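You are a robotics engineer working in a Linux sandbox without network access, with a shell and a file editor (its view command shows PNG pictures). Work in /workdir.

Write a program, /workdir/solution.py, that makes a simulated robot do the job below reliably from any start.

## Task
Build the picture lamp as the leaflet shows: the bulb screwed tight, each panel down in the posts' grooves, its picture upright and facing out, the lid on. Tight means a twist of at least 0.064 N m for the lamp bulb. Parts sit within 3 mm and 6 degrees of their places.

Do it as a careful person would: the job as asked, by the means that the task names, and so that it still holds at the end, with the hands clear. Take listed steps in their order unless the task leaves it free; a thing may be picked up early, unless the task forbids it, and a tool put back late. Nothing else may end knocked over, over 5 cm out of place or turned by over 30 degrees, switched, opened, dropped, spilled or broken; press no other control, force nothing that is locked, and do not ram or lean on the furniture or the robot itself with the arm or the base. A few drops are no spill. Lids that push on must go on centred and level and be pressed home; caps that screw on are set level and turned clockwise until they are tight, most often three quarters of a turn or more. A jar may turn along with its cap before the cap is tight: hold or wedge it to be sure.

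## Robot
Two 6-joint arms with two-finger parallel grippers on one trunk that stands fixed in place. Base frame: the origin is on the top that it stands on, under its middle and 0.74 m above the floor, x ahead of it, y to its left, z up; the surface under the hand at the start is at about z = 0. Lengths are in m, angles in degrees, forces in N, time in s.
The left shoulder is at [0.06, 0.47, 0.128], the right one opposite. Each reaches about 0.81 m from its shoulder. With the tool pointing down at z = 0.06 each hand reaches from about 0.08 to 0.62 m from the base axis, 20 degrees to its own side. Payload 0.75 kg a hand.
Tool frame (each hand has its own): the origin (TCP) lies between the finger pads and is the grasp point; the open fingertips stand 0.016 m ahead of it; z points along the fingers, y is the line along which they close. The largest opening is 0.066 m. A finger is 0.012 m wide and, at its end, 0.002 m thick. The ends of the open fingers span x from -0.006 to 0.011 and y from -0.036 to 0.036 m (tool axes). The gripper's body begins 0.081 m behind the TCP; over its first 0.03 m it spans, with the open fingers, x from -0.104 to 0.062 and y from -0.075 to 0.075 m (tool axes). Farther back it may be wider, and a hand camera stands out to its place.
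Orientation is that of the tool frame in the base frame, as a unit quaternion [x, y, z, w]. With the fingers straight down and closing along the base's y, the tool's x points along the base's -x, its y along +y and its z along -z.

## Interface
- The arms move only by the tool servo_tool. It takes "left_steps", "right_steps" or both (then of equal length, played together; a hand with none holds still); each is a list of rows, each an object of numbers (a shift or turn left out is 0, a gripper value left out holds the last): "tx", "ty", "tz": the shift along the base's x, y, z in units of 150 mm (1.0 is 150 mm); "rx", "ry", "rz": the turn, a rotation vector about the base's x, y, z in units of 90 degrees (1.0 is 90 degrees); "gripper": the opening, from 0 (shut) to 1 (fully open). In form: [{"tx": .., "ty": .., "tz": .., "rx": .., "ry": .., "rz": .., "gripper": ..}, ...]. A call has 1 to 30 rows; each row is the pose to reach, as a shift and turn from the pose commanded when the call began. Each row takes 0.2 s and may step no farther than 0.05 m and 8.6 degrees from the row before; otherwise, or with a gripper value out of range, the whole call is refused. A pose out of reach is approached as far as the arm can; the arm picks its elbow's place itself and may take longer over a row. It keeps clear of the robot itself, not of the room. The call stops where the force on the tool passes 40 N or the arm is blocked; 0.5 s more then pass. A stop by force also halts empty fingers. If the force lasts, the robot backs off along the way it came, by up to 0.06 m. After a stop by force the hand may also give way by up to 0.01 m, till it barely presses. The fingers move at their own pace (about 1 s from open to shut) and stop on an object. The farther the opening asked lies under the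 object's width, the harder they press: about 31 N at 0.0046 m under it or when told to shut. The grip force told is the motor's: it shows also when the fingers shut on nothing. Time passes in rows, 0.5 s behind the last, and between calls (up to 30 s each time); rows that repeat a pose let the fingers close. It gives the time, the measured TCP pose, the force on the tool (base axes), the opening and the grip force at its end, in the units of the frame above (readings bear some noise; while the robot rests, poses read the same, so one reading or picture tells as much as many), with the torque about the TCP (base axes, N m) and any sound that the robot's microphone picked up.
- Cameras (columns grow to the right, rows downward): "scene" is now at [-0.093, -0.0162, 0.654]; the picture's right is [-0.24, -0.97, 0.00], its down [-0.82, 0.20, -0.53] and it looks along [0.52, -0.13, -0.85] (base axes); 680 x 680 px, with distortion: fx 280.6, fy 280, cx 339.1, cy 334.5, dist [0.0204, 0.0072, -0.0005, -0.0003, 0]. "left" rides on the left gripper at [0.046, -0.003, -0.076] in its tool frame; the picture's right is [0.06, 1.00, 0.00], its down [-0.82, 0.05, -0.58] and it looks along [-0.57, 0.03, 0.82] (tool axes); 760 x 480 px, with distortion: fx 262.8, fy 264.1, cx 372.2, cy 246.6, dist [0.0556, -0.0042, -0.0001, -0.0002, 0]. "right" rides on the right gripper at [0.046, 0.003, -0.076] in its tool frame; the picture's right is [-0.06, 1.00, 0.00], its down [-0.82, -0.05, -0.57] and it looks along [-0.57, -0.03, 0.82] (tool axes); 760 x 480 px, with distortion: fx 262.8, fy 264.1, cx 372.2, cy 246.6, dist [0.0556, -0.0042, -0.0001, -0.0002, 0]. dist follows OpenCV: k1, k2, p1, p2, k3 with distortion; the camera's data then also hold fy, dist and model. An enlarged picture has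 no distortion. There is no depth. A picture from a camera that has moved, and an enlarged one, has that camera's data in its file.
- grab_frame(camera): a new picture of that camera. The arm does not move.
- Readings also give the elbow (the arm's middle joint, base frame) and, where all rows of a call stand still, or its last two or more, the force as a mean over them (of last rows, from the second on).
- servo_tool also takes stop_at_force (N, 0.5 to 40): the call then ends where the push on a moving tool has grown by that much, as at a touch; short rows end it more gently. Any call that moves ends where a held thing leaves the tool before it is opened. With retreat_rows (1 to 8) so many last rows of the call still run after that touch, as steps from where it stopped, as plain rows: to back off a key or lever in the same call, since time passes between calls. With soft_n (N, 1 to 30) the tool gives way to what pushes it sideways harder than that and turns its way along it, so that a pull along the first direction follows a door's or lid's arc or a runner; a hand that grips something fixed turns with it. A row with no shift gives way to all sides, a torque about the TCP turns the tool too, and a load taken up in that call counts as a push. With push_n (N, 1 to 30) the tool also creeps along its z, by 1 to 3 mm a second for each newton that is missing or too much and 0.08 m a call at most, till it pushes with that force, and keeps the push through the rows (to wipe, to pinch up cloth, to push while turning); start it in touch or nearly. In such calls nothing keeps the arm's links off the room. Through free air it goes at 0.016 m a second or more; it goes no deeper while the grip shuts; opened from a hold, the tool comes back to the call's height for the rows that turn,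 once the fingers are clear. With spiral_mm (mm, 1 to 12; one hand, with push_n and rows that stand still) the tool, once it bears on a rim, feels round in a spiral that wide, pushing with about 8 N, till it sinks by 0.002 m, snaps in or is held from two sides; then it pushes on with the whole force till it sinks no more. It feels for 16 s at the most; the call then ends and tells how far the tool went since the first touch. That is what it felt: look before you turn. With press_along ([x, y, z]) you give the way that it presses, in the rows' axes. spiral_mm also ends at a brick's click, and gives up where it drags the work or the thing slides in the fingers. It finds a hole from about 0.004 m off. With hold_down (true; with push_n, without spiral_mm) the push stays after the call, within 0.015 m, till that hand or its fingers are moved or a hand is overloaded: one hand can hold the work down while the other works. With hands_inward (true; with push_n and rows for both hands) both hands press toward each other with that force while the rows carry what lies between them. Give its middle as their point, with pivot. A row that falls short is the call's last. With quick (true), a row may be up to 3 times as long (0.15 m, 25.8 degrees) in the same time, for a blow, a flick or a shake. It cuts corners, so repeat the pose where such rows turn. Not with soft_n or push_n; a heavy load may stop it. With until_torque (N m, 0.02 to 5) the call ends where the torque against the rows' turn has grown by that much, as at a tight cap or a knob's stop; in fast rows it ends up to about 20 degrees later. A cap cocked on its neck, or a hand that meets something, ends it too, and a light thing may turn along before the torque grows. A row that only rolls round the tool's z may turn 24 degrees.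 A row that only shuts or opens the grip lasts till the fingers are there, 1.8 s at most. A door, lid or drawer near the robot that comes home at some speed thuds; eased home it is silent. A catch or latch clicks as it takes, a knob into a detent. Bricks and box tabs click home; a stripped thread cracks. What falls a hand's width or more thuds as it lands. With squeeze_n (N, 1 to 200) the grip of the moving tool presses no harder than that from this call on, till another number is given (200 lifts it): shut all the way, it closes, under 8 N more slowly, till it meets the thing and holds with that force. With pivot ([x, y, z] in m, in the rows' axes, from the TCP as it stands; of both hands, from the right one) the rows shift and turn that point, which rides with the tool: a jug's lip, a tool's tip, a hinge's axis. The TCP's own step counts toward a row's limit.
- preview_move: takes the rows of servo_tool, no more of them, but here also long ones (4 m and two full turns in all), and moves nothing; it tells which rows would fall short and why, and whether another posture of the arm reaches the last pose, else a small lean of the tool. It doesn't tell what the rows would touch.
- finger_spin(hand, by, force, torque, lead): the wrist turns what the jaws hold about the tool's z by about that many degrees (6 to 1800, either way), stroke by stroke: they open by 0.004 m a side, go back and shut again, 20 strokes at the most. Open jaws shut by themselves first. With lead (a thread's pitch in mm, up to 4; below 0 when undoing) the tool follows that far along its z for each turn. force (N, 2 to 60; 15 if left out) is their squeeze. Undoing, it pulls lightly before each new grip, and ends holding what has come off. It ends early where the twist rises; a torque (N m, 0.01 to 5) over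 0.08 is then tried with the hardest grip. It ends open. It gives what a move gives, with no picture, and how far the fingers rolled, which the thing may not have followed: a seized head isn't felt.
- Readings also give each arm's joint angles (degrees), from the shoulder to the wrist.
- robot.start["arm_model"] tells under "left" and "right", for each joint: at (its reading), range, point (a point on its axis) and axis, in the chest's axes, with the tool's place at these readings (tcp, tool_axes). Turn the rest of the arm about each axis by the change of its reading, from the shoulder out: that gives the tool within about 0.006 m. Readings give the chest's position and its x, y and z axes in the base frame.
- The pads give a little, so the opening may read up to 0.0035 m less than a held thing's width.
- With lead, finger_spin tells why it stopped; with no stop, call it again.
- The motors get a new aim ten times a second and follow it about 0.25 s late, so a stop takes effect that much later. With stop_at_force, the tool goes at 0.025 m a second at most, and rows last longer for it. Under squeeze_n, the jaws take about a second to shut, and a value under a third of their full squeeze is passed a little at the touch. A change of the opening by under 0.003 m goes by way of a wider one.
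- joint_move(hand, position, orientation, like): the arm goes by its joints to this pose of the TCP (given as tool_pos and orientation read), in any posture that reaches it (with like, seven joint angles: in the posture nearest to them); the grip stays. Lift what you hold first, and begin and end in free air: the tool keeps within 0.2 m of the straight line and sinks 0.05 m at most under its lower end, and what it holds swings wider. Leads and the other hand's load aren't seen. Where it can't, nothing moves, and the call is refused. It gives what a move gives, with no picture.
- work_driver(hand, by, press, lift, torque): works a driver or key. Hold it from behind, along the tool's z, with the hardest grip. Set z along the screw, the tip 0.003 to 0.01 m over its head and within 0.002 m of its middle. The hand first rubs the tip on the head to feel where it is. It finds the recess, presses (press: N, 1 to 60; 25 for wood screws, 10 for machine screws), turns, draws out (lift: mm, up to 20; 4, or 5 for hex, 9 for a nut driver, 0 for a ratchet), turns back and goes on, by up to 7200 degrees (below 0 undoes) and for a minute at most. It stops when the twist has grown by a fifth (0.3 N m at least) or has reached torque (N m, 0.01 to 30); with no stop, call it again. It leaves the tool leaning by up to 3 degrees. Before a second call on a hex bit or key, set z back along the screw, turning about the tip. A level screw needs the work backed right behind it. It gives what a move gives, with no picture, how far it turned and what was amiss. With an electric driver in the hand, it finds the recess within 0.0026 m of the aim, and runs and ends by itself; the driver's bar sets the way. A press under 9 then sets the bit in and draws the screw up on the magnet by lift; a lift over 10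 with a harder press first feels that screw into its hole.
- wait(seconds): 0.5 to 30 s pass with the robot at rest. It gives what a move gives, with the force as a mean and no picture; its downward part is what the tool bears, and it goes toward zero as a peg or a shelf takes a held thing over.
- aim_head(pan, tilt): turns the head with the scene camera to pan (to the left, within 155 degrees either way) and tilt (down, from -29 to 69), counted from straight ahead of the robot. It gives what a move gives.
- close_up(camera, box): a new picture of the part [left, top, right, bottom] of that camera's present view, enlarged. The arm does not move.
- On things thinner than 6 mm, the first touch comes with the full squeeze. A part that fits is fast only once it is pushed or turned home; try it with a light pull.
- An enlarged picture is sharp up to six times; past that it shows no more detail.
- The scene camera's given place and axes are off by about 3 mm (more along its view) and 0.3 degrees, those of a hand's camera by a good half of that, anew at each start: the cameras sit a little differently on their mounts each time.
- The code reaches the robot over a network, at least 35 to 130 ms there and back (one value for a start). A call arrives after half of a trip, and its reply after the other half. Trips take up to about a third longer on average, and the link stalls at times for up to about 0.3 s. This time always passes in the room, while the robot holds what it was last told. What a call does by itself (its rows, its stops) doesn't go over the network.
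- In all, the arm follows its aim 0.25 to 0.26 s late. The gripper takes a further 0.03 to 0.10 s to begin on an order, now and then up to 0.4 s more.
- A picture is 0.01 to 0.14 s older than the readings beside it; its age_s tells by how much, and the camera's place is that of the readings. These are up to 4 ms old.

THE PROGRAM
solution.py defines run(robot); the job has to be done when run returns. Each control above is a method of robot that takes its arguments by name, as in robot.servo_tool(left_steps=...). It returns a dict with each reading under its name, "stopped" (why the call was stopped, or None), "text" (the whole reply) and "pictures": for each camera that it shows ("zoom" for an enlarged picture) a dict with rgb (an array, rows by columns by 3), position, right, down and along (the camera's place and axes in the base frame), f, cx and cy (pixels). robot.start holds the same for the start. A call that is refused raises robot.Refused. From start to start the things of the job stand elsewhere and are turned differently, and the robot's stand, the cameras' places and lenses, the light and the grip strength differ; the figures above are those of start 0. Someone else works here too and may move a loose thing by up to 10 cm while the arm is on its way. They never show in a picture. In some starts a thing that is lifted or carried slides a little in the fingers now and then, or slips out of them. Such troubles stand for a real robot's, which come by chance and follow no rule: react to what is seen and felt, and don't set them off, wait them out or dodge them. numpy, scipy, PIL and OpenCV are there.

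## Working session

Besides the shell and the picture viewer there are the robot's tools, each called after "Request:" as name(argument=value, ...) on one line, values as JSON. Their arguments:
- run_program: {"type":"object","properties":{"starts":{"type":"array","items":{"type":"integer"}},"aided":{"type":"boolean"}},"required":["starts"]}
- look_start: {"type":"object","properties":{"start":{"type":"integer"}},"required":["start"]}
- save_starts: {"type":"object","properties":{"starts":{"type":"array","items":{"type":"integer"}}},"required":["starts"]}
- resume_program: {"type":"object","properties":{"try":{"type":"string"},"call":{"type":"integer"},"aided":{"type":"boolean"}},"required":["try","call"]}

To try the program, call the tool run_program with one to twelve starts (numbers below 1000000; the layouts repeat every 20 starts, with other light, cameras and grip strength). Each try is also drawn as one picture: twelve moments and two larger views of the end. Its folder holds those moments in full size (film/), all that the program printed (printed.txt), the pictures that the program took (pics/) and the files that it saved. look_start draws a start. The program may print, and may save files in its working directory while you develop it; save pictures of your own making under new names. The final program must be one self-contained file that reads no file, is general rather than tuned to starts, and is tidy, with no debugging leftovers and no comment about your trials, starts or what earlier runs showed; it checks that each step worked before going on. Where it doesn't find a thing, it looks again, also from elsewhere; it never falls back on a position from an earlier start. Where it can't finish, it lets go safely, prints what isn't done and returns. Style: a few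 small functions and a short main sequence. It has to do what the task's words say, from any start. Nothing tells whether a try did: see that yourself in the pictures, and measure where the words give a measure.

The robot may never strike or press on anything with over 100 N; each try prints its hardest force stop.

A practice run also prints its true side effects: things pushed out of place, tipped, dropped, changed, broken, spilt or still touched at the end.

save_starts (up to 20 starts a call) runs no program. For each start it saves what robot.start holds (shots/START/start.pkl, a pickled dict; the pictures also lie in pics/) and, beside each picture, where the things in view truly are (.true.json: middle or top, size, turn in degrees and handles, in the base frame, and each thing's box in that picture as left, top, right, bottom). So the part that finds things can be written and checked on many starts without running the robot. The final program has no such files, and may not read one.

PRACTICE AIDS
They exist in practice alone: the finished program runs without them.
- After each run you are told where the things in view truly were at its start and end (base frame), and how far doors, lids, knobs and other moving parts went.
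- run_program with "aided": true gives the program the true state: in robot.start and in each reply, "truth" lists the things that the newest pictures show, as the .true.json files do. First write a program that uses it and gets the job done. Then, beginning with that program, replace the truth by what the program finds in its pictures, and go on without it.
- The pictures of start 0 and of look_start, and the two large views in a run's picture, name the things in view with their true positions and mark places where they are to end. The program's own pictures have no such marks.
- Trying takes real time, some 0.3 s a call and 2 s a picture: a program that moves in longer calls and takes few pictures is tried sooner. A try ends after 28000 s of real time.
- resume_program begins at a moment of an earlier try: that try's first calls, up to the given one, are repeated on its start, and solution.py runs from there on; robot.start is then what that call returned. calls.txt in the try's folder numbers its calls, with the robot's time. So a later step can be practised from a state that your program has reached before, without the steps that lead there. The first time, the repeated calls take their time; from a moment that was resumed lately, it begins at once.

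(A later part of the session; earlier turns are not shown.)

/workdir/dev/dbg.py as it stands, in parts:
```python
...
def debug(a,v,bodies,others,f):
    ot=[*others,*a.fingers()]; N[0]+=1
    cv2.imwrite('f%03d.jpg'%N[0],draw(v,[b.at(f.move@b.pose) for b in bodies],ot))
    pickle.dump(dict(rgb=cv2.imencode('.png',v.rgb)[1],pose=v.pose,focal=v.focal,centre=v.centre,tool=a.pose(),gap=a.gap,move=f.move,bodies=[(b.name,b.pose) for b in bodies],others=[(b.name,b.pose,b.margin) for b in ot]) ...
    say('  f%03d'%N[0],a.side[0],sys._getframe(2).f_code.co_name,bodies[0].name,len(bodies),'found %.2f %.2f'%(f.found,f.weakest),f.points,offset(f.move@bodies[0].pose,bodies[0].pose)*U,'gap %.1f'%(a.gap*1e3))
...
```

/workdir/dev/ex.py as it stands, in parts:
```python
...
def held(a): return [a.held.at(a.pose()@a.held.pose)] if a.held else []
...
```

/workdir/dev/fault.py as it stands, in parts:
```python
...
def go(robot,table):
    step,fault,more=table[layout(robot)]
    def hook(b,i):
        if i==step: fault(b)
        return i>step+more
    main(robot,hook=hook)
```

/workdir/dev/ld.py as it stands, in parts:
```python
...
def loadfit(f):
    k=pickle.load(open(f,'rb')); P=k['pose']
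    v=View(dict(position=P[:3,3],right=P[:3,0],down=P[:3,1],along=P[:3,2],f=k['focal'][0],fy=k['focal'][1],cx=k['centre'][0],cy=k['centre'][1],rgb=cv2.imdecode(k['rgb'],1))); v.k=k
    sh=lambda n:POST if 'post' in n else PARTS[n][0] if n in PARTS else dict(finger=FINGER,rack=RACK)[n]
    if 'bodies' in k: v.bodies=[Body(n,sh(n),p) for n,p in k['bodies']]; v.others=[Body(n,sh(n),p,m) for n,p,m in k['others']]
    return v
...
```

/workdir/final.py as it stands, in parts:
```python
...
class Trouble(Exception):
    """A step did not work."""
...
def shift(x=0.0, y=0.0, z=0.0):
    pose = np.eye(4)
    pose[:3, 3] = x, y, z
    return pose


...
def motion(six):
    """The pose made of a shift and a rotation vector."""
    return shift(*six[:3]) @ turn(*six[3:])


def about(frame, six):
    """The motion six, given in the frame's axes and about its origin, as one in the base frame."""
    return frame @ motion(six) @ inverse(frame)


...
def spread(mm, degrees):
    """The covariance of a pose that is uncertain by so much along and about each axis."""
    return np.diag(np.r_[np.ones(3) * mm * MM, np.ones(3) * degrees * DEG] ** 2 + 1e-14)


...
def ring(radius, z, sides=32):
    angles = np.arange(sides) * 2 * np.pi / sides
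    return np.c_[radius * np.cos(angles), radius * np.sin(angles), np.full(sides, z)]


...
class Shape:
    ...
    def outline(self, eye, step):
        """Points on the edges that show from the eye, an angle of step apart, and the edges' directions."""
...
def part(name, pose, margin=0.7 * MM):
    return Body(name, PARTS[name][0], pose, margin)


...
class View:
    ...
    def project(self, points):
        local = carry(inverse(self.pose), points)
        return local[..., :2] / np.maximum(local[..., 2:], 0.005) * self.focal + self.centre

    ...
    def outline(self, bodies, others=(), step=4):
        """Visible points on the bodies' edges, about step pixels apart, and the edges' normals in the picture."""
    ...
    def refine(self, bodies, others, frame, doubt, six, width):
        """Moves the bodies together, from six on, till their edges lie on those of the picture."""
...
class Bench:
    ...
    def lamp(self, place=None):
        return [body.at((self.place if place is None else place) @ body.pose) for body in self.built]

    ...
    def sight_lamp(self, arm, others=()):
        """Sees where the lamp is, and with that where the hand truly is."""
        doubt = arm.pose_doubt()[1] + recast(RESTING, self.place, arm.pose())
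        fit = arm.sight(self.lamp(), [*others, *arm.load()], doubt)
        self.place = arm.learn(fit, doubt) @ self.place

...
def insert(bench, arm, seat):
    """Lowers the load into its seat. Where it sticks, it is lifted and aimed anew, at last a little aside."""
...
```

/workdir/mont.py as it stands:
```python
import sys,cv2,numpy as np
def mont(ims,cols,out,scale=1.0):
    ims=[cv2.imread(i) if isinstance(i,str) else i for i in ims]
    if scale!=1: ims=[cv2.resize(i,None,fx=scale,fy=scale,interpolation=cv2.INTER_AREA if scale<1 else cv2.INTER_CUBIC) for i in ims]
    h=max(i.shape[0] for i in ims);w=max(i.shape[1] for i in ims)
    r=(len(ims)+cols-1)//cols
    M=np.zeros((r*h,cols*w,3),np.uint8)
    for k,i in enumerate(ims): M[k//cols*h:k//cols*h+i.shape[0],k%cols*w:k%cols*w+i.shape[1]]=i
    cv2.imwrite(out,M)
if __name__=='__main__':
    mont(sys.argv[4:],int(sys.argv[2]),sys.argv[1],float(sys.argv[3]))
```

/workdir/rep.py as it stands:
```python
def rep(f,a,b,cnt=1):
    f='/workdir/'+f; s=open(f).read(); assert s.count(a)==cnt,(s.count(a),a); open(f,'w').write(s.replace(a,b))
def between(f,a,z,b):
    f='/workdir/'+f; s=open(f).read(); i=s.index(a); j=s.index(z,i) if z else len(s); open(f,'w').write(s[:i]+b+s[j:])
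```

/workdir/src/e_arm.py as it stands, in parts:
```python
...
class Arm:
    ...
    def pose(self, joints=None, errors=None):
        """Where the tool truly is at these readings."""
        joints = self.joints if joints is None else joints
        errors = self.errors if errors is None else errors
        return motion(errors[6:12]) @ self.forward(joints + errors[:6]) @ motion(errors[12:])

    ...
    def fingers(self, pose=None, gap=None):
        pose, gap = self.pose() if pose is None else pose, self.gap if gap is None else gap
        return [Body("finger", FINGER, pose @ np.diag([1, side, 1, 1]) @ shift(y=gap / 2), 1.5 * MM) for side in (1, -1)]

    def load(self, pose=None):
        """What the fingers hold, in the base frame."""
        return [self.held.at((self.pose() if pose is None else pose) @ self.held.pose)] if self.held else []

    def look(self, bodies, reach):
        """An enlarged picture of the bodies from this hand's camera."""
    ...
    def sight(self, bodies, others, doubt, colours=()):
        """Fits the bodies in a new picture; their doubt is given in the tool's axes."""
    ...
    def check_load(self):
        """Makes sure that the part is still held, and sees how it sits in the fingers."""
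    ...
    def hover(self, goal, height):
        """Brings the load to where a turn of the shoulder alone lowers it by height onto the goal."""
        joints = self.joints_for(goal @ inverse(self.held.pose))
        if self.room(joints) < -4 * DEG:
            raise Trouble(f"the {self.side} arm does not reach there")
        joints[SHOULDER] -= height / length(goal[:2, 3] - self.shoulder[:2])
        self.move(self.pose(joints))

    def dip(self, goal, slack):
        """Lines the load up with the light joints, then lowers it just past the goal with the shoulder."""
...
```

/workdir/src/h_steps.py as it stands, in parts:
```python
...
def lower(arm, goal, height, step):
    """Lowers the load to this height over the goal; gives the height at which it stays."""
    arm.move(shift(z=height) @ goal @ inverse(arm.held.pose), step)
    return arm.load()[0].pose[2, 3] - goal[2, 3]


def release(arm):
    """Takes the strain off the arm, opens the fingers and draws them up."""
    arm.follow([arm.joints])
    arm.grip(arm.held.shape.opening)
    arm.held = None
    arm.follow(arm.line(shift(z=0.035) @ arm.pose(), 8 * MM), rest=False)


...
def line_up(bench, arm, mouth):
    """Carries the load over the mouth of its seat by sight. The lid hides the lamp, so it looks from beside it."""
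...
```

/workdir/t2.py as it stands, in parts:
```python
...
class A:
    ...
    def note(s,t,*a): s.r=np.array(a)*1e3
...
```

View /workdir/v/a.png

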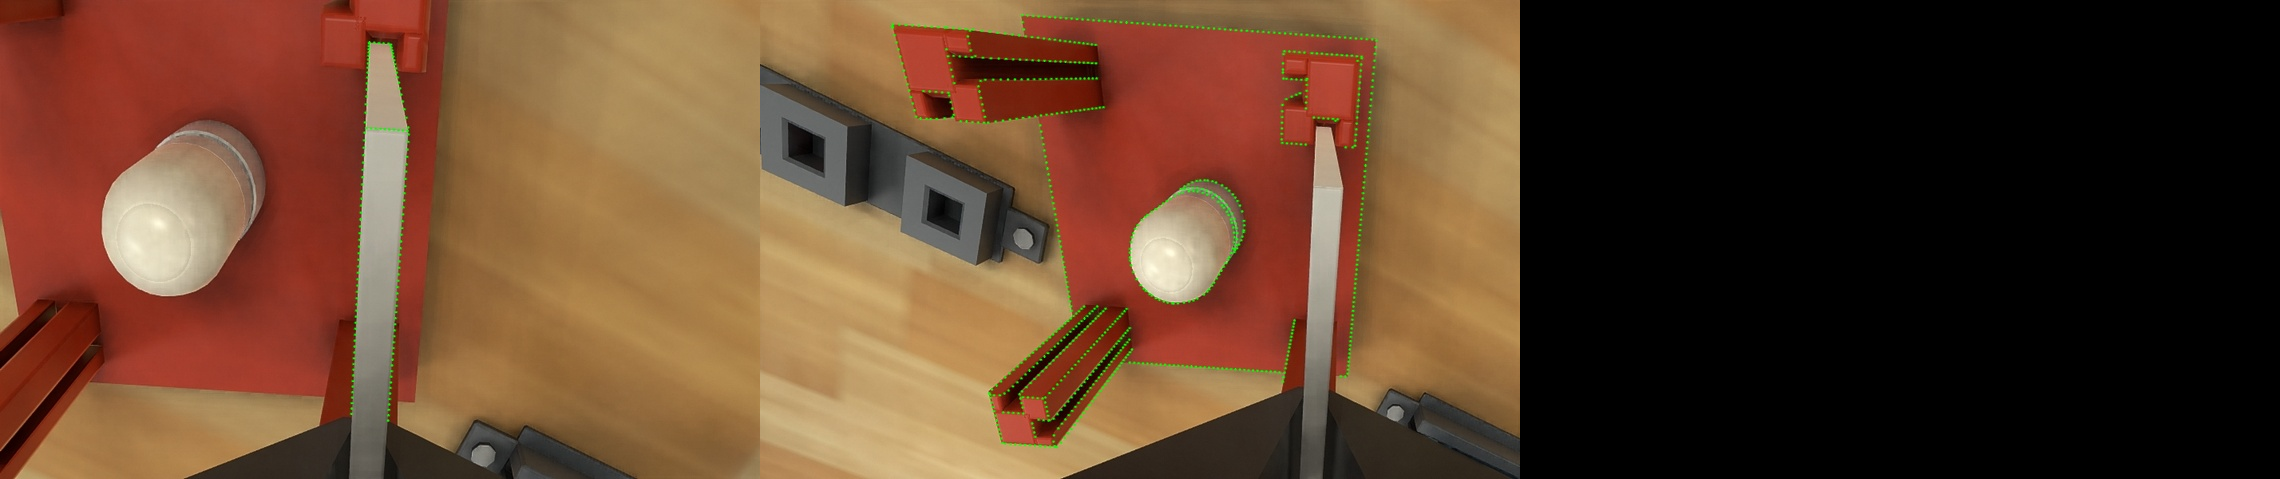

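```bash
cd /workdir && cat > pz.py <<'E'
import glob,re,sys
R=[]
for d in sorted(sum((glob.glob('runs/'+p+'*') for p in sys.argv[1:]),[])):
    z=None
    for l in open(d+'/dev.txt'):
        v=re.findall(r'\[(.*)\]',l)
        if 'check_load' in l: z=float(v[0].split()[2]) if 'panel' in l else None; nm=l.split()[1:5]; fo=l.split()[8:10]
        if 'entered' in l: e=float(v[0])
        if 'pressed' in l and z is not None: R.append((z,float(v[0]),e,d[5:],nm[0],nm[1],nm[3],*fo)); z=None
for r in sorted(R):
    if abs(r[0])>2.2 or abs(r[1])>2.2: print(*r)
import numpy as np
a=np.array([r[1] for r in R if abs(r[0])<2.2]); print(len(a),a.mean(),a.std())
E
python pz.py 025 027
```

```text
-4.6 3.9 70.0 027_start55 f072 l yellow 0.84 0.84
-4.6 4.2 70.3 027_start49 f088 l green 0.90 0.87
-4.4 2.4 71.2 027_start55 f089 l green 0.92 0.92
-3.5 2.1 71.2 027_start56 f081 l blue 0.92 0.90
-3.4 2.6 69.6 027_start56 f065 l white 0.88 0.88
-2.3 0.9 73.8 025_start38 f071 l white 0.90 211
-1.4 3.0 71.8 027_start42 f064 l white 0.95 0.81
-1.0 8.6 71.0 025_start25 f064 l white 0.72 208
-0.6 3.0 70.4 027_start44 f075 l yellow 0.93 0.82
-0.3 -2.4 68.9 027_start57 f089 l green 0.81 0.54
-0.2 -2.3 71.1 027_start57 f081 l blue 0.80 0.80
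-0.1 7.2 71.1 027_start54 f086 l blue 0.94 0.86
0.5 -2.4 71.3 027_start45 f064 l white 0.92 0.91
0.6 -3.0 70.6 027_start56 f089 l green 0.90 0.88
0.6 -2.7 70.8 027_start53 f073 l yellow 0.91 0.88
0.8 -3.1 70.0 025_start63 f089 l green 0.91 213
0.9 -2.8 68.6 025_start27 f081 l blue 0.87 210
1.0 -2.6 70.8 025_start59 f065 l white 0.88 215
1.1 -2.9 70.9 025_start63 f073 l yellow 0.91 213
1.1 -2.8 72.2 025_start41 f065 l white 0.90 206
1.1 -2.3 71.2 027_start49 f064 l white 0.88 0.76
1.2 -3.2 71.6 025_start59 f081 l blue 0.84 209
1.3 -3.4 71.9 027_start45 f080 r blue 0.94 0.90
1.3 -2.7 70.0 027_start57 f073 l yellow 0.81 0.69
1.3 -2.5 68.7 027_start51 f080 l blue 0.93 0.91
1.5 -3.3 70.6 025_start46 f065 l white 0.88 208
1.6 -3.8 68.8 027_start58 f073 l yellow 0.89 0.89
1.6 -3.6 70.6 027_start54 f078 l yellow 0.88 0.82
1.7 -3.8 71.1 025_start46 f090 l green 0.89 209
1.7 -3.3 70.0 027_start54 f070 l white 0.89 0.76
1.8 -3.7 71.5 025_start59 f073 l yellow 0.86 215
1.9 -3.3 68.6 025_start27 f089 l green 0.93 208
1.9 -3.0 70.2 025_start63 f081 l blue 0.94 208
2.6 -4.3 69.7 027_start53 f065 l white 0.90 0.74
2.7 -3.5 71.9 027_start51 f088 l green 0.94 0.86
3.1 -4.8 71.7 027_start53 f089 l green 0.93 0.86
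3.5 -4.6 73.6 025_start41 f089 l green 0.92 209
4.2 -1.7 73.2 027_start42 f080 l blue 0.95 0.87
4.8 6.6 71.5 027_start55 f064 l white 0.91 0.70
5.4 -3.2 69.4 027_start44 f067 l white 0.94 0.89
5.4 -2.7 68.2 027_start44 f083 l blue 0.94 0.88
5.5 -0.4 70.3 025_start46 f081 l blue 0.93 208
6.4 0.1 68.2 027_start54 f094 l green 0.93 0.77
6.6 -3.9 71.6 027_start44 f091 l green 0.94 0.86
6.6 3.6 70.8 027_start49 f072 l yellow 0.89 0.73
6.8 3.5 71.0 025_start50 f082 l yellow 0.90 205
8.1 -2.0 67.4 025_start46 f073 l yellow 0.90 208
8.6 -1.9 71.5 025_start63 f065 l white 0.91 208
52 -1.294230769230769 2.409150301976776
```

```bash
cd /workdir && cat > t4.py <<'E'
import sys; sys.path.insert(0,'dev')
from ld import *
ims=[]
for d,f in [('027_start54',94),('027_start44',67),('027_start49',72),('027_start55',64),('025_start63',65),('027_start55',72)]:
    a=cv2.imread('runs/%s/f%03d.jpg'%(d,f)); v=loadfit('runs/%s/f%03d.pkl'%(d,f)); p=v.project(v.outline(v.bodies,v.others)[0]); x=int(p[:,0].mean())
    ims+=[cv2.resize(i[:450,x-45:x+45],None,fx=1.8,fy=1.8,interpolation=cv2.INTER_CUBIC) for i in (a,v.rgb[:,:,::-1])]
cv2.imwrite('v/a.png',np.hstack(ims))
E
python t4.py
```

```text
(no output)
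```

View /workdir/v/a.png

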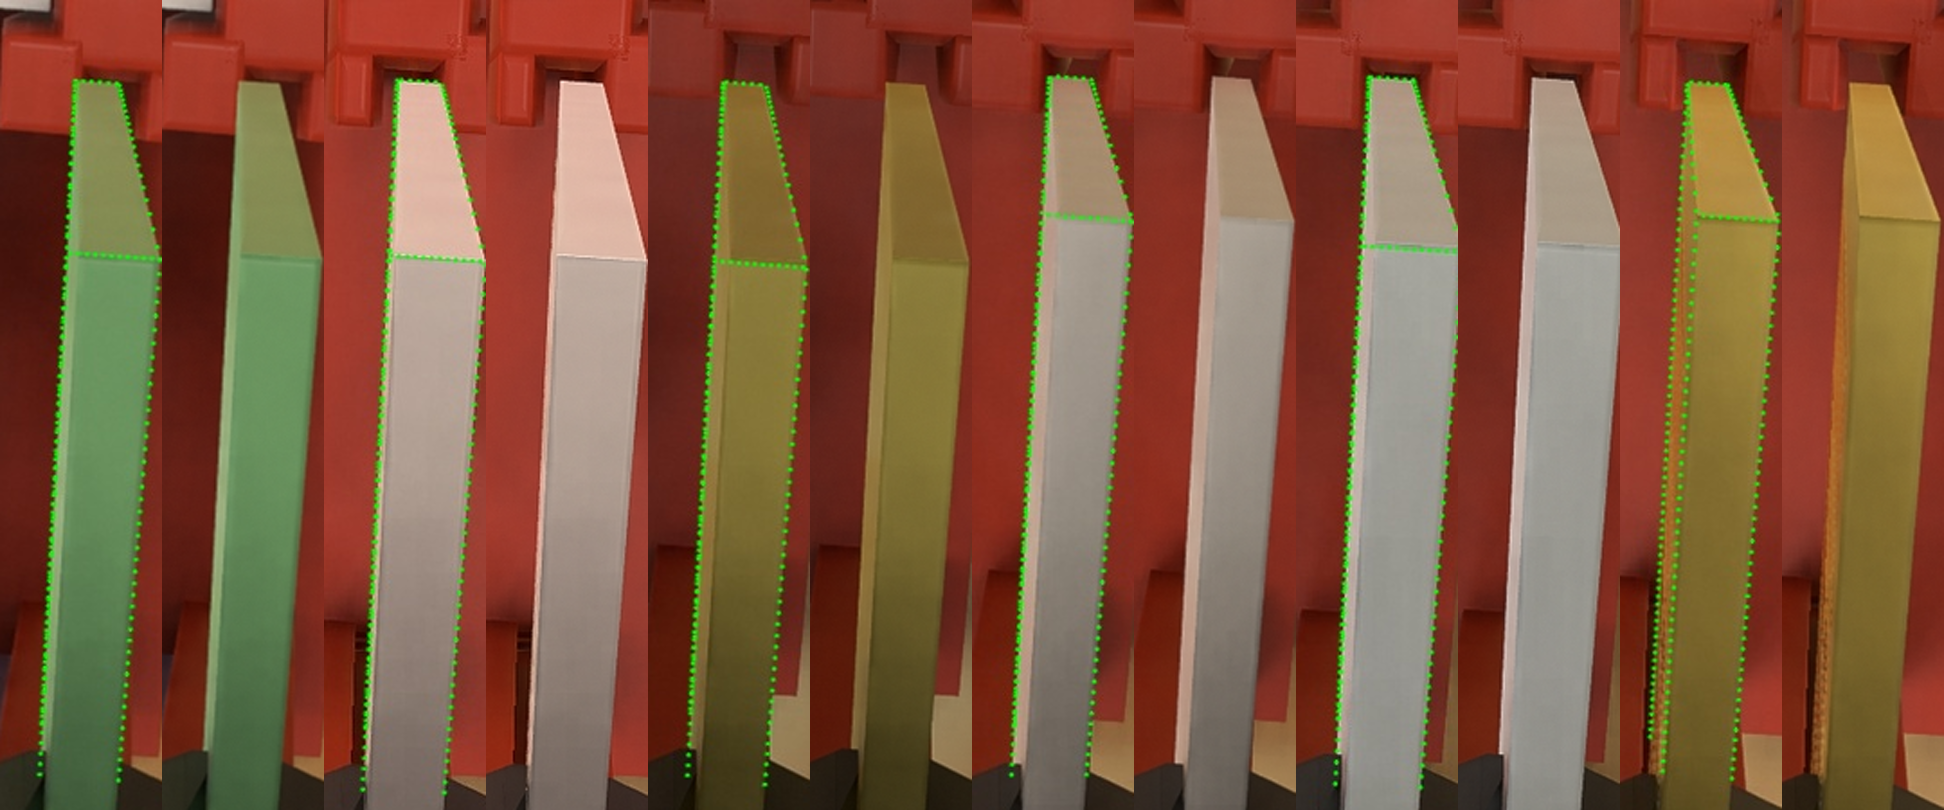

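```bash
cd /workdir && cat > e.py <<'E'
from rep import *
between('src/e_arm.py','    def check_load','    def without_elbow','''    def check_load(self):
        """Makes sure that the part is still held, and sees how it sits in the fingers; gives its seeming pose."""
        kind = self.held.shape
        if not kind.width / 4 < self.gap < kind.width + 4 * MM:
            name, self.held = self.held.name, None
            raise Trouble(f"the {name} is not in the fingers")
        six = self.sight(self.load(), [], spread([2, 0.5, 2], kind.play)).six
        self.held.pose = seeming = motion(six) @ self.held.pose
        if kind is PANEL and six[2] < 0:  # edge-on, a sliver of its face makes it look thicker and so nearer
            self.held.pose = shift(0.06 * six[2], 0, -six[2]) @ seeming
        return seeming

''')
between('src/h_steps.py','    arm.hover(bench.place @ mouth, 0.013','def settle','''    arm.hover(bench.place @ mouth, 0.013 if kind is PANEL else 0.008)
    seeming = arm.check_load()
    if kind is not LID:
        bench.sight_lamp(arm)
    return seeming


def has_swung(bench, arm, before):
    """Sees whether the load has swung about the fingertips, as a panel does that catches with one corner."""
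    view, others = arm.look(arm.load(), 0.01), bench.lamp() + arm.fingers()
    swings = {angle: about(shift(z=0.012), [0, 0, 0, 0, angle * DEG, 0]) for angle in range(-24, 25)}

    def score(angle):
        body = arm.held.at(arm.pose() @ swings[angle] @ before)
        fit = view.refine([body], others, arm.pose(), spread(0.4, 0.3), np.zeros(6), 6)
        if angle == 0: arm.debug(view, [body], bench.lamp(), fit)  #DEV
        return fit.found + fit.weakest - 0.25 * (abs(angle) > 4)

    best = max(swings, key=score)
    arm.note("swung", best / 1e3, max(score(a) for a in swings if abs(a) > 4) / 1e3)  #DEV
    if abs(best) > 4:
        arm.held.pose = swings[best] @ arm.held.pose
    return abs(best) > 4


def insert(bench, arm, seat):
    """Lowers the load into its seat. Where it sticks, it is lifted and aimed anew, at last a little aside."""
    name, kind = arm.held.name, arm.held.shape
    bench.pending = part(name, seat)
    for aside in [(0, 0)] * 3 + list(ring(1.2 * MM, 0, 4)[:, :2]):
        mouth = seat @ shift(*aside, kind.depth)
        seeming = line_up(bench, arm, mouth)
        arm.dip(bench.place @ mouth, 0.6 * MM if kind is PANEL else 0.9 * MM)
        height = lower(arm, bench.place @ seat, kind.depth - 0.013, 3 * MM)
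        arm.note("entered", height)  #DEV
        if kind is PANEL and has_swung(bench, arm, seeming) or height > max(kind.depth / 2, kind.depth - 5 * MM):
            continue
        for enough in (3 * MM, 0.015):
            height = lower(arm, bench.place @ seat, -6 * MM, 5 * MM)
            arm.note("pressed", height)  #DEV
            if height < enough:
                return release(arm)
    raise Trouble(f"the {name} does not go in")


''')
E
python e.py
cat > solution.py <<'E'
import sys; sys.path.insert(0,'/workdir/dev')
from fault import *
none=lambda b:0
def run(robot): go(robot,{8:(8,none,9),2:(8,aside(0,4),1),4:(8,aside(0,-4),1),9:(8,aside(3,0),1),15:(8,aside(0,3),1),16:(8,aside(0,-3),1)})
E
```

```text
(no output)
```

Request:
run_program(starts=[48,42,44,49,55,56], aided=true)

```text
start 48: the program ran to its end; ended at 796 s after 439 calls; force stops 0; side effects: none; picture: runs/028_start48/film.png
truly, at the start (base frame, m): lamp base middle [0.382, 0.006, 0.022], turned 58.0 degrees; corner post middle [0.24, -0.082, 0.053], turned 90.0 degrees; corner post middle [0.24, -0.129, 0.053], turned 90.0 degrees; corner post middle [0.24, -0.176, 0.053], turned 0.0 degrees; corner post middle [0.24, -0.223, 0.053], turned -90.0 degrees; white picture panel middle [0.371, 0.16, 0.044], turned -90.0 degrees; yellow picture panel middle [0.241, 0.265, 0.044], turned -90.0 degrees; blue picture panel middle [0.241, 0.16, 0.044], turned -90.0 degrees; green picture panel middle [0.371, 0.265, 0.044], turned -90.0 degrees; lamp lid middle [0.109, -0.108, 0.021], turned -71.0 degrees; lamp bulb middle [0.325, -0.222, 0.033], turned 14.0 degrees; wiring chart middle [0.47, -0.396, 0.098], turned 0.0 degrees; leaflet middle [0.601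, 0.018, 0.133], turned -97.0 degrees; sun gear middle [0.32, 0.495, 0.028], turned -90.0 degrees; gearbox crank middle [0.41, 0.5, 0.016], turned -20.0 degrees; shaft cap middle [0.24, 0.505, 0.006], turned 0.0 degrees
truly, at the end (base frame, m): lamp base middle [0.198, 0.006, 0.022], turned 114.0 degrees; corner post middle [0.218, 0.059, 0.062], turned 25.0 degrees; corner post middle [0.145, 0.026, 0.062], turned 114.0 degrees; corner post middle [0.251, -0.014, 0.062], turned -66.0 degrees; corner post middle [0.177, -0.047, 0.062], turned -156.0 degrees; white picture panel middle [0.159, -0.011, 0.067], turned -66.0 degrees; yellow picture panel middle [0.214, -0.032, 0.067], turned 23.0 degrees; blue picture panel middle [0.236, 0.022, 0.067], turned 114.0 degrees; green picture panel middle [0.181, 0.044, 0.067], turned -156.0 degrees; lamp lid middle [0.198, 0.006, 0.123], turned 24.0 degrees; lamp bulb middle [0.198, 0.006, 0.06], turned 127.0 degrees; shaft cap middle [0.24, 0.505, 0.006], turned 0.0 degrees; sun gear middle [0.32, 0.495, 0.028], turned -90.0 degrees; wiring chart middle [0.47, -0.396, 0.098], turned 0.0 degrees; planet gear middle [0.298, 0.559, 0.009], turned -68.0 degrees; planet gear middle [0.232, 0.579, 0.009], turned -68.0 degrees
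390 Trouble: the lid is not where it was expected
434 built
439 JUDGE 10 seen; bad [] order True

start 42: the program ran to its end; ended at 600 s after 365 calls; force stops 0; side effects: none; picture: runs/028_start42/film.png
truly, at the start (base frame, m): lamp base middle [0.257, -0.011, 0.022], turned 103.0 degrees; corner post middle [0.24, -0.132, 0.053], turned 90.0 degrees; corner post middle [0.24, -0.179, 0.053], turned 90.0 degrees; corner post middle [0.24, -0.226, 0.053], turned 0.0 degrees; corner post middle [0.24, -0.273, 0.053], turned -90.0 degrees; white picture panel middle [0.371, 0.11, 0.044], turned -90.0 degrees; yellow picture panel middle [0.241, 0.215, 0.044], turned -90.0 degrees; blue picture panel middle [0.241, 0.11, 0.044], turned -90.0 degrees; green picture panel middle [0.371, 0.215, 0.044], turned -90.0 degrees; lamp lid middle [0.412, -0.197, 0.021], turned 88.0 degrees; lamp bulb middle [0.104, -0.277, 0.033], turned 84.0 degrees; leaflet middle [0.602, -0.062, 0.133], turned -92.0 degrees; wiring chart middle [0.47, -0.446, 0.098], turned 0.0 degrees
truly, at the end (base frame, m): lamp base middle [0.172, -0.005, 0.022], turned 132.0 degrees; corner post middle [0.174, 0.051, 0.062], turned 42.0 degrees; corner post middle [0.115, -0.002, 0.062], turned 132.0 degrees; corner post middle [0.228, -0.008, 0.062], turned -48.0 degrees; corner post middle [0.169, -0.062, 0.062], turned -138.0 degrees; white picture panel middle [0.2, -0.036, 0.067], turned 42.0 degrees; yellow picture panel middle [0.202, 0.022, 0.067], turned 132.0 degrees; blue picture panel middle [0.241, 0.11, 0.044], turned -90.0 degrees; green picture panel middle [0.371, 0.215, 0.044], turned -90.0 degrees; lamp lid middle [0.412, -0.197, 0.021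], turned 88.0 degrees; lamp bulb middle [0.172, -0.005, 0.06], turned 110.0 degrees; shaft cap middle [0.24, 0.455, 0.006], turned 0.0 degrees; sun gear middle [0.32, 0.445, 0.028], turned -90.0 degrees; planet gear middle [0.298, 0.509, 0.009], turned -68.0 degrees; planet gear middle [0.232, 0.529, 0.009], turned -68.0 degrees; wiring chart middle [0.47, -0.446, 0.098], turned 0.0 degrees
291 Trouble: the left arm does not reach there
365 JUDGE 10 seen; bad [('blue picture panel', 98.0, 121, 2), ('green picture panel', 256.4, 132, 2), ('lamp lid', 323.8, -44, 0)] order False

start 44: the program ran to its end; ended at 623 s after 391 calls; force stops 0; side effects: none; picture: runs/028_start44/film.png
truly, at the start (base frame, m): lamp base middle [0.273, -0.019, 0.022], turned 177.0 degrees; corner post middle [0.24, -0.132, 0.053], turned 90.0 degrees; corner post middle [0.24, -0.179, 0.053], turned 90.0 degrees; corner post middle [0.24, -0.226, 0.053], turned 0.0 degrees; corner post middle [0.24, -0.273, 0.053], turned -90.0 degrees; white picture panel middle [0.371, 0.11, 0.044], turned -90.0 degrees; yellow picture panel middle [0.241, 0.215, 0.044], turned -90.0 degrees; blue picture panel middle [0.241, 0.11, 0.044], turned -90.0 degrees; green picture panel middle [0.371, 0.215, 0.044], turned -90.0 degrees; lamp lid middle [0.399, -0.183, 0.021], turned -91.0 degrees; lamp bulb middle [0.492, -0.265, 0.033], turned 110.0 degrees; wiring chart middle [0.47, -0.446, 0.098], turned 0.0 degrees; leaflet middle [0.642, 0.038, 0.133], turned -78.0 degrees; sun gear middle [0.32, 0.445, 0.028], turned -90.0 degrees
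truly, at the end (base frame, m): lamp base middle [0.174, 0.005, 0.022], turned 131.0 degrees; corner post middle [0.185, 0.068, 0.066], turned 41.0 degrees; corner post middle [0.114, 0.005, 0.065], turned 131.0 degrees; corner post middle [0.23, 0.002, 0.062], turned -49.0 degrees; corner post middle [0.17, -0.051, 0.062], turned -139.0 degrees; white picture panel middle [0.152, 0.041, 0.083], turned -137.0 degrees; yellow picture panel middle [0.241, 0.215, 0.044], turned -90.0 degrees; blue picture panel middle [0.241, 0.11, 0.044], turned -90.0 degrees; green picture panel middle [0.371, 0.215, 0.044], turned -90.0 degrees; lamp lid middle [0.399, -0.183, 0.021], turned -91.0 degrees; lamp bulb middle [0.174, 0.005, 0.06], turned 136.0 degrees; shaft cap middle [0.24, 0.455, 0.006], turned 0.0 degrees; sun gear middle [0.32, 0.445, 0.028], turned -90.0 degrees; planet gear middle [0.298, 0.509, 0.009], turned -68.0 degrees; planet gear middle [0.232, 0.529, 0.009], turned -68.0 degrees; wiring chart middle [0.47, -0.446, 0.098], turned 0.0 degrees
314 Trouble: the white panel does not sit right
338 Trouble: no hand can bring the white panel to its place
362 Trouble: no hand can bring the white panel to its place
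386 Trouble: no hand can bring the white panel to its place
386 NOT DONE the white panel
391 JUDGE 10 seen; bad [('corner post', 10.4, 6, 13), ('corner post', 6.1, -4, 7), ('white picture panel', 17.5, 12, 77), ('yellow picture panel', 187.6, 108, 2), ('blue picture panel', 88.6, 123, 2), ('green picture panel', 247.8, 133, 2), ('lamp lid', 310.4, -42, 0)] order False

start 49: the program ran to its end; ended at 585 s after 338 calls; force stops 0; side effects: none; picture: runs/028_start49/film.png
truly, at the start (base frame, m): lamp base middle [0.332, -0.059, 0.022], turned 97.0 degrees; corner post middle [0.24, -0.082, 0.053], turned 90.0 degrees; corner post middle [0.24, -0.129, 0.053], turned 90.0 degrees; corner post middle [0.24, -0.176, 0.053], turned 0.0 degrees; corner post middle [0.24, -0.223, 0.053], turned -90.0 degrees; white picture panel middle [0.371, 0.16, 0.044], turned -90.0 degrees; yellow picture panel middle [0.241, 0.265, 0.044], turned -90.0 degrees; blue picture panel middle [0.241, 0.16, 0.044], turned -90.0 degrees; green picture panel middle [0.371, 0.265, 0.044], turned -90.0 degrees; lamp lid middle [0.376, -0.207, 0.021], turned -154.0 degrees; lamp bulb middle [0.092, -0.225, 0.033], turned -33.0 degrees; leaflet middle [0.57, -0.066, 0.133], turned -88.0 degrees; wiring chart middle [0.47, -0.396, 0.098], turned 0.0 degrees; sun gear middle [0.32, 0.495, 0.028], turned -90.0 degrees; gearbox crank middle [0.41, 0.5, 0.016], turned -20.0 degrees; shaft cap middle [0.24, 0.505, 0.006], turned 0.0 degrees
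truly, at the end (base frame, m): lamp base middle [0.175, -0.006, 0.022], turned 130.0 degrees; corner post middle [0.179, 0.05, 0.062], turned 41.0 degrees; corner post middle [0.118, -0.002, 0.062], turned 130.0 degrees; corner post middle [0.231, -0.011, 0.062], turned -49.0 degrees; corner post middle [0.17, -0.063, 0.062], turned -139.0 degrees; white picture panel middle [0.148, 0.025, 0.067], turned -140.0 degrees; yellow picture panel middle [0.143, -0.034, 0.067], turned -49.0 degrees; blue picture panel middle [0.241, 0.16, 0.044], turned -90.0 degrees; green picture panel middle [0.371, 0.265, 0.044], turned -90.0 degrees; lamp lid middle [0.376, -0.207, 0.021], turned -154.0 degrees; lamp bulb middle [0.175, -0.006, 0.06], turned -7.0 degrees; sun gear middle [0.32, 0.495, 0.028], turned -90.0 degrees; shaft cap middle [0.24, 0.505, 0.006], turned 0.0 degrees; wiring chart middle [0.47, -0.396, 0.098], turned 0.0 degrees; planet gear middle [0.298, 0.559, 0.009], turned -68.0 degrees; planet gear middle [0.232, 0.579, 0.009], turned -68.0 degrees
338 JUDGE 10 seen; bad [('blue picture panel', 145.3, 112, 2), ('green picture panel', 295.3, 126, 2), ('lamp lid', 302.0, -14, 0)] order False

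start 55: the program ran to its end; ended at 846 s after 522 calls; force stops 0; side effects: none; picture: runs/028_start55/film.png
truly, at the start (base frame, m): lamp base middle [0.357, -0.087, 0.022], turned 92.0 degrees; corner post middle [0.24, -0.082, 0.053], turned 90.0 degrees; corner post middle [0.24, -0.129, 0.053], turned 90.0 degrees; corner post middle [0.24, -0.176, 0.053], turned 0.0 degrees; corner post middle [0.24, -0.223, 0.053], turned -90.0 degrees; white picture panel middle [0.371, 0.16, 0.044], turned -90.0 degrees; yellow picture panel middle [0.241, 0.265, 0.044], turned -90.0 degrees; blue picture panel middle [0.241, 0.16, 0.044], turned -90.0 degrees; green picture panel middle [0.371, 0.265, 0.044], turned -90.0 degrees; lamp lid middle [0.449, -0.222, 0.021], turned -77.0 degrees; lamp bulb middle [0.159, -0.067, 0.033], turned 29.0 degrees; leaflet middle [0.593, 0.152, 0.133], turned -72.0 degrees; wiring chart middle [0.47, -0.396, 0.098], turned 0.0 degrees; sun gear middle [0.32, 0.495, 0.028], turned -90.0 degrees
truly, at the end (base frame, m): lamp base middle [0.156, 0.029, 0.022], turned 84.0 degrees; corner post middle [0.107, 0.075, 0.068], turned 84.0 degrees; corner post middle [0.203, 0.064, 0.064], turned -6.0 degrees; corner post middle [0.112, -0.007, 0.062], turned 174.0 degrees; corner post middle [0.191, -0.015, 0.062], turned -96.0 degrees; white picture panel middle [0.149, 0.072, 0.082], turned 171.0 degrees; yellow picture panel middle [0.151, -0.012, 0.067], turned -6.0 degrees; blue picture panel middle [0.241, 0.16, 0.044], turned -90.0 degrees; green picture panel middle [0.371, 0.265, 0.044], turned -90.0 degrees; lamp lid middle [0.449, -0.222, 0.021], turned -77.0 degrees; lamp bulb middle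 [0.156, 0.029, 0.06], turned 21.0 degrees; shaft cap middle [0.24, 0.505, 0.006], turned 0.0 degrees; sun gear middle [0.32, 0.495, 0.028], turned -90.0 degrees; wiring chart middle [0.47, -0.396, 0.098], turned 0.0 degrees; planet gear middle [0.298, 0.559, 0.009], turned -68.0 degrees; planet gear middle [0.232, 0.579, 0.009], turned -68.0 degrees
335 Trouble: the white panel does not sit right
399 Trouble: the white panel is nowhere to be seen
460 Trouble: the white panel is nowhere to be seen
522 JUDGE 10 seen; bad [('corner post', 14.8, -8, 17), ('corner post', 3.7, 2, 4), ('white picture panel', 18.9, -18, 73), ('blue picture panel', 122.8, 123, 2), ('green picture panel', 287.8, 132, 2), ('lamp lid', 399.1, 19, 0)] order False

start 56: the program ran to its end; ended at 614 s after 357 calls; force stops 0; side effects: none; picture: runs/028_start56/film.png
truly, at the start (base frame, m): lamp base middle [0.07, 0.143, 0.022], turned 116.0 degrees; corner post middle [0.24, -0.032, 0.053], turned 90.0 degrees; corner post middle [0.24, -0.079, 0.053], turned 90.0 degrees; corner post middle [0.24, -0.126, 0.053], turned 0.0 degrees; corner post middle [0.24, -0.173, 0.053], turned -90.0 degrees; white picture panel middle [0.371, 0.21, 0.044], turned -90.0 degrees; yellow picture panel middle [0.241, 0.315, 0.044], turned -90.0 degrees; blue picture panel middle [0.241, 0.21, 0.044], turned -90.0 degrees; green picture panel middle [0.371, 0.315, 0.044], turned -90.0 degrees; lamp lid middle [0.387, -0.187, 0.021], turned -171.0 degrees; lamp bulb middle [0.473, -0.042, 0.033], turned -9.0 degrees; leaflet middle [0.626, 0.164, 0.133], turned -87.0 degrees; sun gear middle [0.32, 0.545, 0.028], turned -90.0 degrees; shaft cap middle [0.24, 0.555, 0.006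], turned 0.0 degrees; wiring chart middle [0.47, -0.346, 0.098], turned 0.0 degrees; gearbox crank middle [0.41, 0.55, 0.016], turned -20.0 degrees
truly, at the end (base frame, m): lamp base middle [0.163, 0.0, 0.022], turned 160.0 degrees; corner post middle [0.139, 0.051, 0.062], turned 72.0 degrees; corner post middle [0.214, 0.024, 0.062], turned -20.0 degrees; corner post middle [0.112, -0.024, 0.062], turned 160.0 degrees; corner post middle [0.187, -0.051, 0.062], turned -110.0 degrees; white picture panel middle [0.178, 0.039, 0.067], turned 160.0 degrees; yellow picture panel middle [0.124, 0.013, 0.067], turned -110.0 degrees; blue picture panel middle [0.241, 0.21, 0.044], turned -90.0 degrees; green picture panel middle [0.371, 0.315, 0.044], turned -90.0 degrees; lamp lid middle [0.387, -0.187, 0.021], turned -171.0 degrees; lamp bulb middle [0.163, 0.0, 0.06], turned 138.0 degrees; wiring chart middle [0.47, -0.346, 0.098], turned 0.0 degrees; sun gear middle [0.32, 0.545, 0.028], turned -90.0 degrees; shaft cap middle [0.24, 0.555, 0.006], turned 0.0 degrees; gearbox crank middle [0.41, 0.55, 0.016], turned -20.0 degrees; planet gear middle [0.298, 0.609, 0.009], turned -68.0 degrees
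357 JUDGE 10 seen; bad [('blue picture panel', 184.0, 110, 2), ('green picture panel', 338.0, 123, 2), ('lamp lid', 309.1, 29, 0)] order False
```

```bash
cd /workdir; for s in 42 44 49 55 56; do echo == $s; awk '/FAULT/,/STEP 9/' runs/028_start$s/dev.txt | grep -v sight_lamp | head -24 | cut -c1-110; done; grep -h -B1 "swung \[" runs/028_start48/dev.txt
```

```text
== 42
281 FAULT dip
285    dip 4 [ 0.3  0.7  1.5  1.  -0.8  0.2]
286    entered [75.3]
287   f066 l has_swung white panel 1 found 0.48 0.07 115 [ 0.  -0.1 -0.  -0.  -0.  -0.1] gap 2.1
287    swung [-14.    1.6]
290   f067 l check_load white panel 1 found 0.93 0.89 194 [ 0.4 -0.5  0.7 -0.1 -0.  -0.1] gap 2.1
291 !! Trouble: the left arm does not reach there
311   f069 survey [173.1  -3.7] ['lid 0.79', 'yel -1.00', 'blu -1.00', 'gre -1.00']
314   f070 l check_load white panel 1 found 0.89 0.87 215 [ 0.3  0.2  1.3  0.  -0.   0.1] gap 2.1
317   f072 l check_load white panel 1 found 0.90 0.87 213 [ 0.2  0.2  1.6 -0.   0.   0. ] gap 2.1
323    dip 5 [-0.5  0.6 -4.9  0.3  0.7 -0. ]
324    entered [69.8]
325   f074 l has_swung white panel 1 found 0.91 0.87 179 [ 0.  -0.   0.1 -0.  -0.  -0. ] gap 2.1
325    swung [-1.   0.6]
326    pressed [-0.]
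333   f076 l settle white panel 1 found 0.93 0.40 202 [ 0.2 -0.1  1.4 -0.7 -0.2 -0.4] gap 65.9
333    seated [ 0.2  0.1  1.4 -0.3 -0.7 -0.4]
333 STEP 9 the yellow panel real 839
== 44
277 FAULT dip
279    dip 2 [ 0.8 -0.2 -1.2 -0.1 -0.8 -0.1]
280    entered [73.2]
281   f067 l has_swung white panel 1 found 0.66 0.06 164 [ 0.   0.  -0.  -0.  -0.   0.1] gap 1.7
281    swung [-14.    1.6]
284   f068 l check_load white panel 1 found 0.89 0.90 210 [-0.1  0.   3.9 -0.2  0.2 -0.1] gap 1.7
287   f070 l check_load white panel 1 found 0.89 0.90 208 [ 0.2  0.3  3.8 -0.2  0.2 -0. ] gap 1.7
291    dip 3 [-0.3 -0.8 -2.8 -0.2  0.1 -0.1]
292    entered [74.5]
293   f072 l has_swung white panel 1 found 0.63 0.01 120 [ 0.  -0.  -0.1  0.  -0.  -0. ] gap 1.7
293    swung [-9.   1.5]
296   f073 l check_load white panel 1 found 0.85 0.86 232 [ 0.1  0.1  2.6 -0.1  0.1 -0.1] gap 1.7
299   f075 l check_load white panel 1 found 0.86 0.87 223 [ 0.5  0.5  2.6 -0.1  0.1 -0. ] gap 1.7
301    dip 1 [ 0.4 -0.8 -3.9 -0.4 -0.6 -0.1]
302    entered [78.8]
303   f077 l has_swung white panel 1 found 0.82 0.84 130 [-0.2 -0.2 -0.   0.  -0.   0.2] gap 1.7
303    swung [-4.   1.6]
304    pressed [-3.3]
312   f080 l settle white panel 1 found 0.17 0.01 212 [ 0.  -0.1  0.4  0.3  0.3  0.3] gap 66.1
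313   f081 l settle white panel 1 found 0.43 0.12 283 [ 0.6 -1.   6.4  2.2  3.3  5.8] gap 66.1
314   f082 l settle white panel 1 found 0.43 0.14 282 [ 1.2 -1.1  5.9  1.   4.5  5. ] gap 66.1
314 !! Trouble: the white panel does not sit right
332   f083 survey [178.8   1.8] ['lid 0.82', 'whi 0.55', 'yel -1.00', 'blu -1.00', 'gre -1.00']
336   f085 l settle white panel 1 found 0.20 0.02 204 [ 0.  -0.   0.2  0.1  0.2  0.8] gap 66.1
== 49
284 FAULT dip
287    dip 3 [-1.1  0.  -1.7 -0.2 -0.5 -0.1]
288    entered [82.3]
289   f067 l has_swung white panel 1 found 0.89 0.73 176 [-0.4  0.3  0.1  0.3  0.4 -0.1] gap 2.0
289    swung [0.  0.7]
292   f068 l check_load white panel 1 found 0.89 0.83 212 [-0.2 -0.1 -0.3 -0.1  0.2 -0. ] gap 2.0
295   f070 l check_load white panel 1 found 0.90 0.83 215 [-0.  -0.   0.3 -0.  -0.   0. ] gap 2.0
297    dip 1 [-0.1  0.  -3.1 -0.3 -0.5  0.2]
298    entered [71.9]
299   f072 l has_swung white panel 1 found 0.89 0.75 171 [-0.1 -0.1  0.  -0.1  0.   0. ] gap 2.0
299    swung [0.  0.8]
300    pressed [-1.5]
307   f074 l settle white panel 1 found 0.97 0.90 289 [ 0.2 -0.3  1.4 -0.3 -0.2 -0.1] gap 65.8
307    seated [-0.3  0.   1.4  0.1  0.4 -0.1]
307 STEP 9 the yellow panel real 801
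== 55
287 FAULT dip
293    dip 6 [-0.6  1.  -1.9  0.2 -0.5  0. ]
294    entered [79.6]
295   f068 l has_swung white panel 1 found 0.75 0.10 174 [ 0.1  0.3  0.2  0.3  0.  -0.1] gap 1.8
295    swung [4.  1.3]
298   f069 l check_load white panel 1 found 0.76 0.10 213 [-0.8  0.1  1.7  0.1  0.5 -0.1] gap 1.7
301   f071 l check_load white panel 1 found 0.79 0.44 205 [ 0.9 -0.1  1.7  0.   0.4 -0. ] gap 1.7
307    dip 5 [ 0.5  1.3 -2.5  0.4 -0.7 -0. ]
308    entered [80.3]
309   f073 l has_swung white panel 1 found 0.81 0.57 175 [ 0.1  0.4  0.   0.3 -0.  -0.1] gap 1.7
309    swung [0.  0.7]
312   f074 l check_load white panel 1 found 0.77 0.45 217 [-0.7  0.1  1.4  0.1  0.5  0. ] gap 1.7
315   f076 l check_load white panel 1 found 0.78 0.48 218 [-1.   0.1  1.3  0.   0.6 -0. ] gap 1.7
322    dip 6 [ 0.6  1.3 -2.4  0.3 -0.3  0.1]
323    entered [78.4]
324   f078 l has_swung white panel 1 found 0.72 0.08 181 [-0.   0.4  0.1  0.3 -0.  -0.1] gap 1.7
324    swung [4.  1.2]
325    pressed [-2.1]
333   f081 l settle white panel 1 found 0.20 0.04 215 [-0.  -0.   0.3  0.2 -0.2 -1.1] gap 66.0
334   f082 l settle white panel 1 found 0.41 0.11 302 [ 0.1 -0.9  5.8  3.3 -2.  -5.7] gap 66.0
335   f083 l settle white panel 1 found 0.43 0.17 275 [-0.5 -1.4  4.3  3.1 -3.3 -4.9] gap 66.0
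335 !! Trouble: the white panel does not sit right
355   f084 survey [156.6  24.6] ['lid 0.79', 'yel -1.00', 'blu -1.00', 'gre -1.00']
361   f088 l settle white panel 1 found 0.08 0.08 161 [ 0.  -0.   0.3  0.1  0.   0.1] gap 66.0
== 56
297 FAULT dip
300    dip 3 [-0.2 -0.4 -2.5 -0.2  0.3 -0.1]
301    entered [73.1]
302   f068 l has_swung white panel 1 found 0.48 0.06 179 [-0.   0.2  0.   0.3 -0.1 -0.1] gap 2.1
302    swung [13.   1.5]
305   f069 l check_load white panel 1 found 0.85 0.86 228 [-1.4  0.5  1.2  0.2  0.7 -0.1] gap 2.1
308   f071 l check_load white panel 1 found 0.86 0.87 230 [ 0.2 -0.1  0.9 -0.   0.  -0. ] gap 2.1
315    dip 6 [-0.6 -0.6 -3.7  0.1 -0.5 -0.1]
316    entered [69.9]
317   f073 l has_swung white panel 1 found 0.89 0.88 173 [ 0.1  0.   0.1  0.  -0.1 -0. ] gap 2.1
317    swung [0.  0.4]
318    pressed [-2.6]
325   f075 l settle white panel 1 found 0.94 0.76 242 [ 0.  -0.1  1.2 -0.2  0.1  0. ] gap 66.1
325    seated [-0.1 -0.   1.2  0.   0.2  0. ]
325 STEP 9 the yellow panel real 811
292   f070 l has_swung white panel 1 found 0.90 0.81 118 [ 0.1 -0.  -0.  -0.  -0.   0.1] gap 1.9
292    swung [0.  0.8]
--
320   f079 l has_swung yellow panel 1 found 0.91 0.81 168 [ 0.  -0.1  0.1 -0.  -0.  -0. ] gap 1.9
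320    swung [0.  1.1]
--
346   f088 l has_swung blue panel 1 found 0.91 0.88 119 [ 0.1 -0.  -0.  -0.  -0.   0. ] gap 1.6
346    swung [0.  0.7]
--
373   f097 l has_swung green panel 1 found 0.95 0.78 168 [-0.1 -0.1  0.1 -0.   0.1 -0. ] gap 1.9
373    swung [0.  1.1]
```

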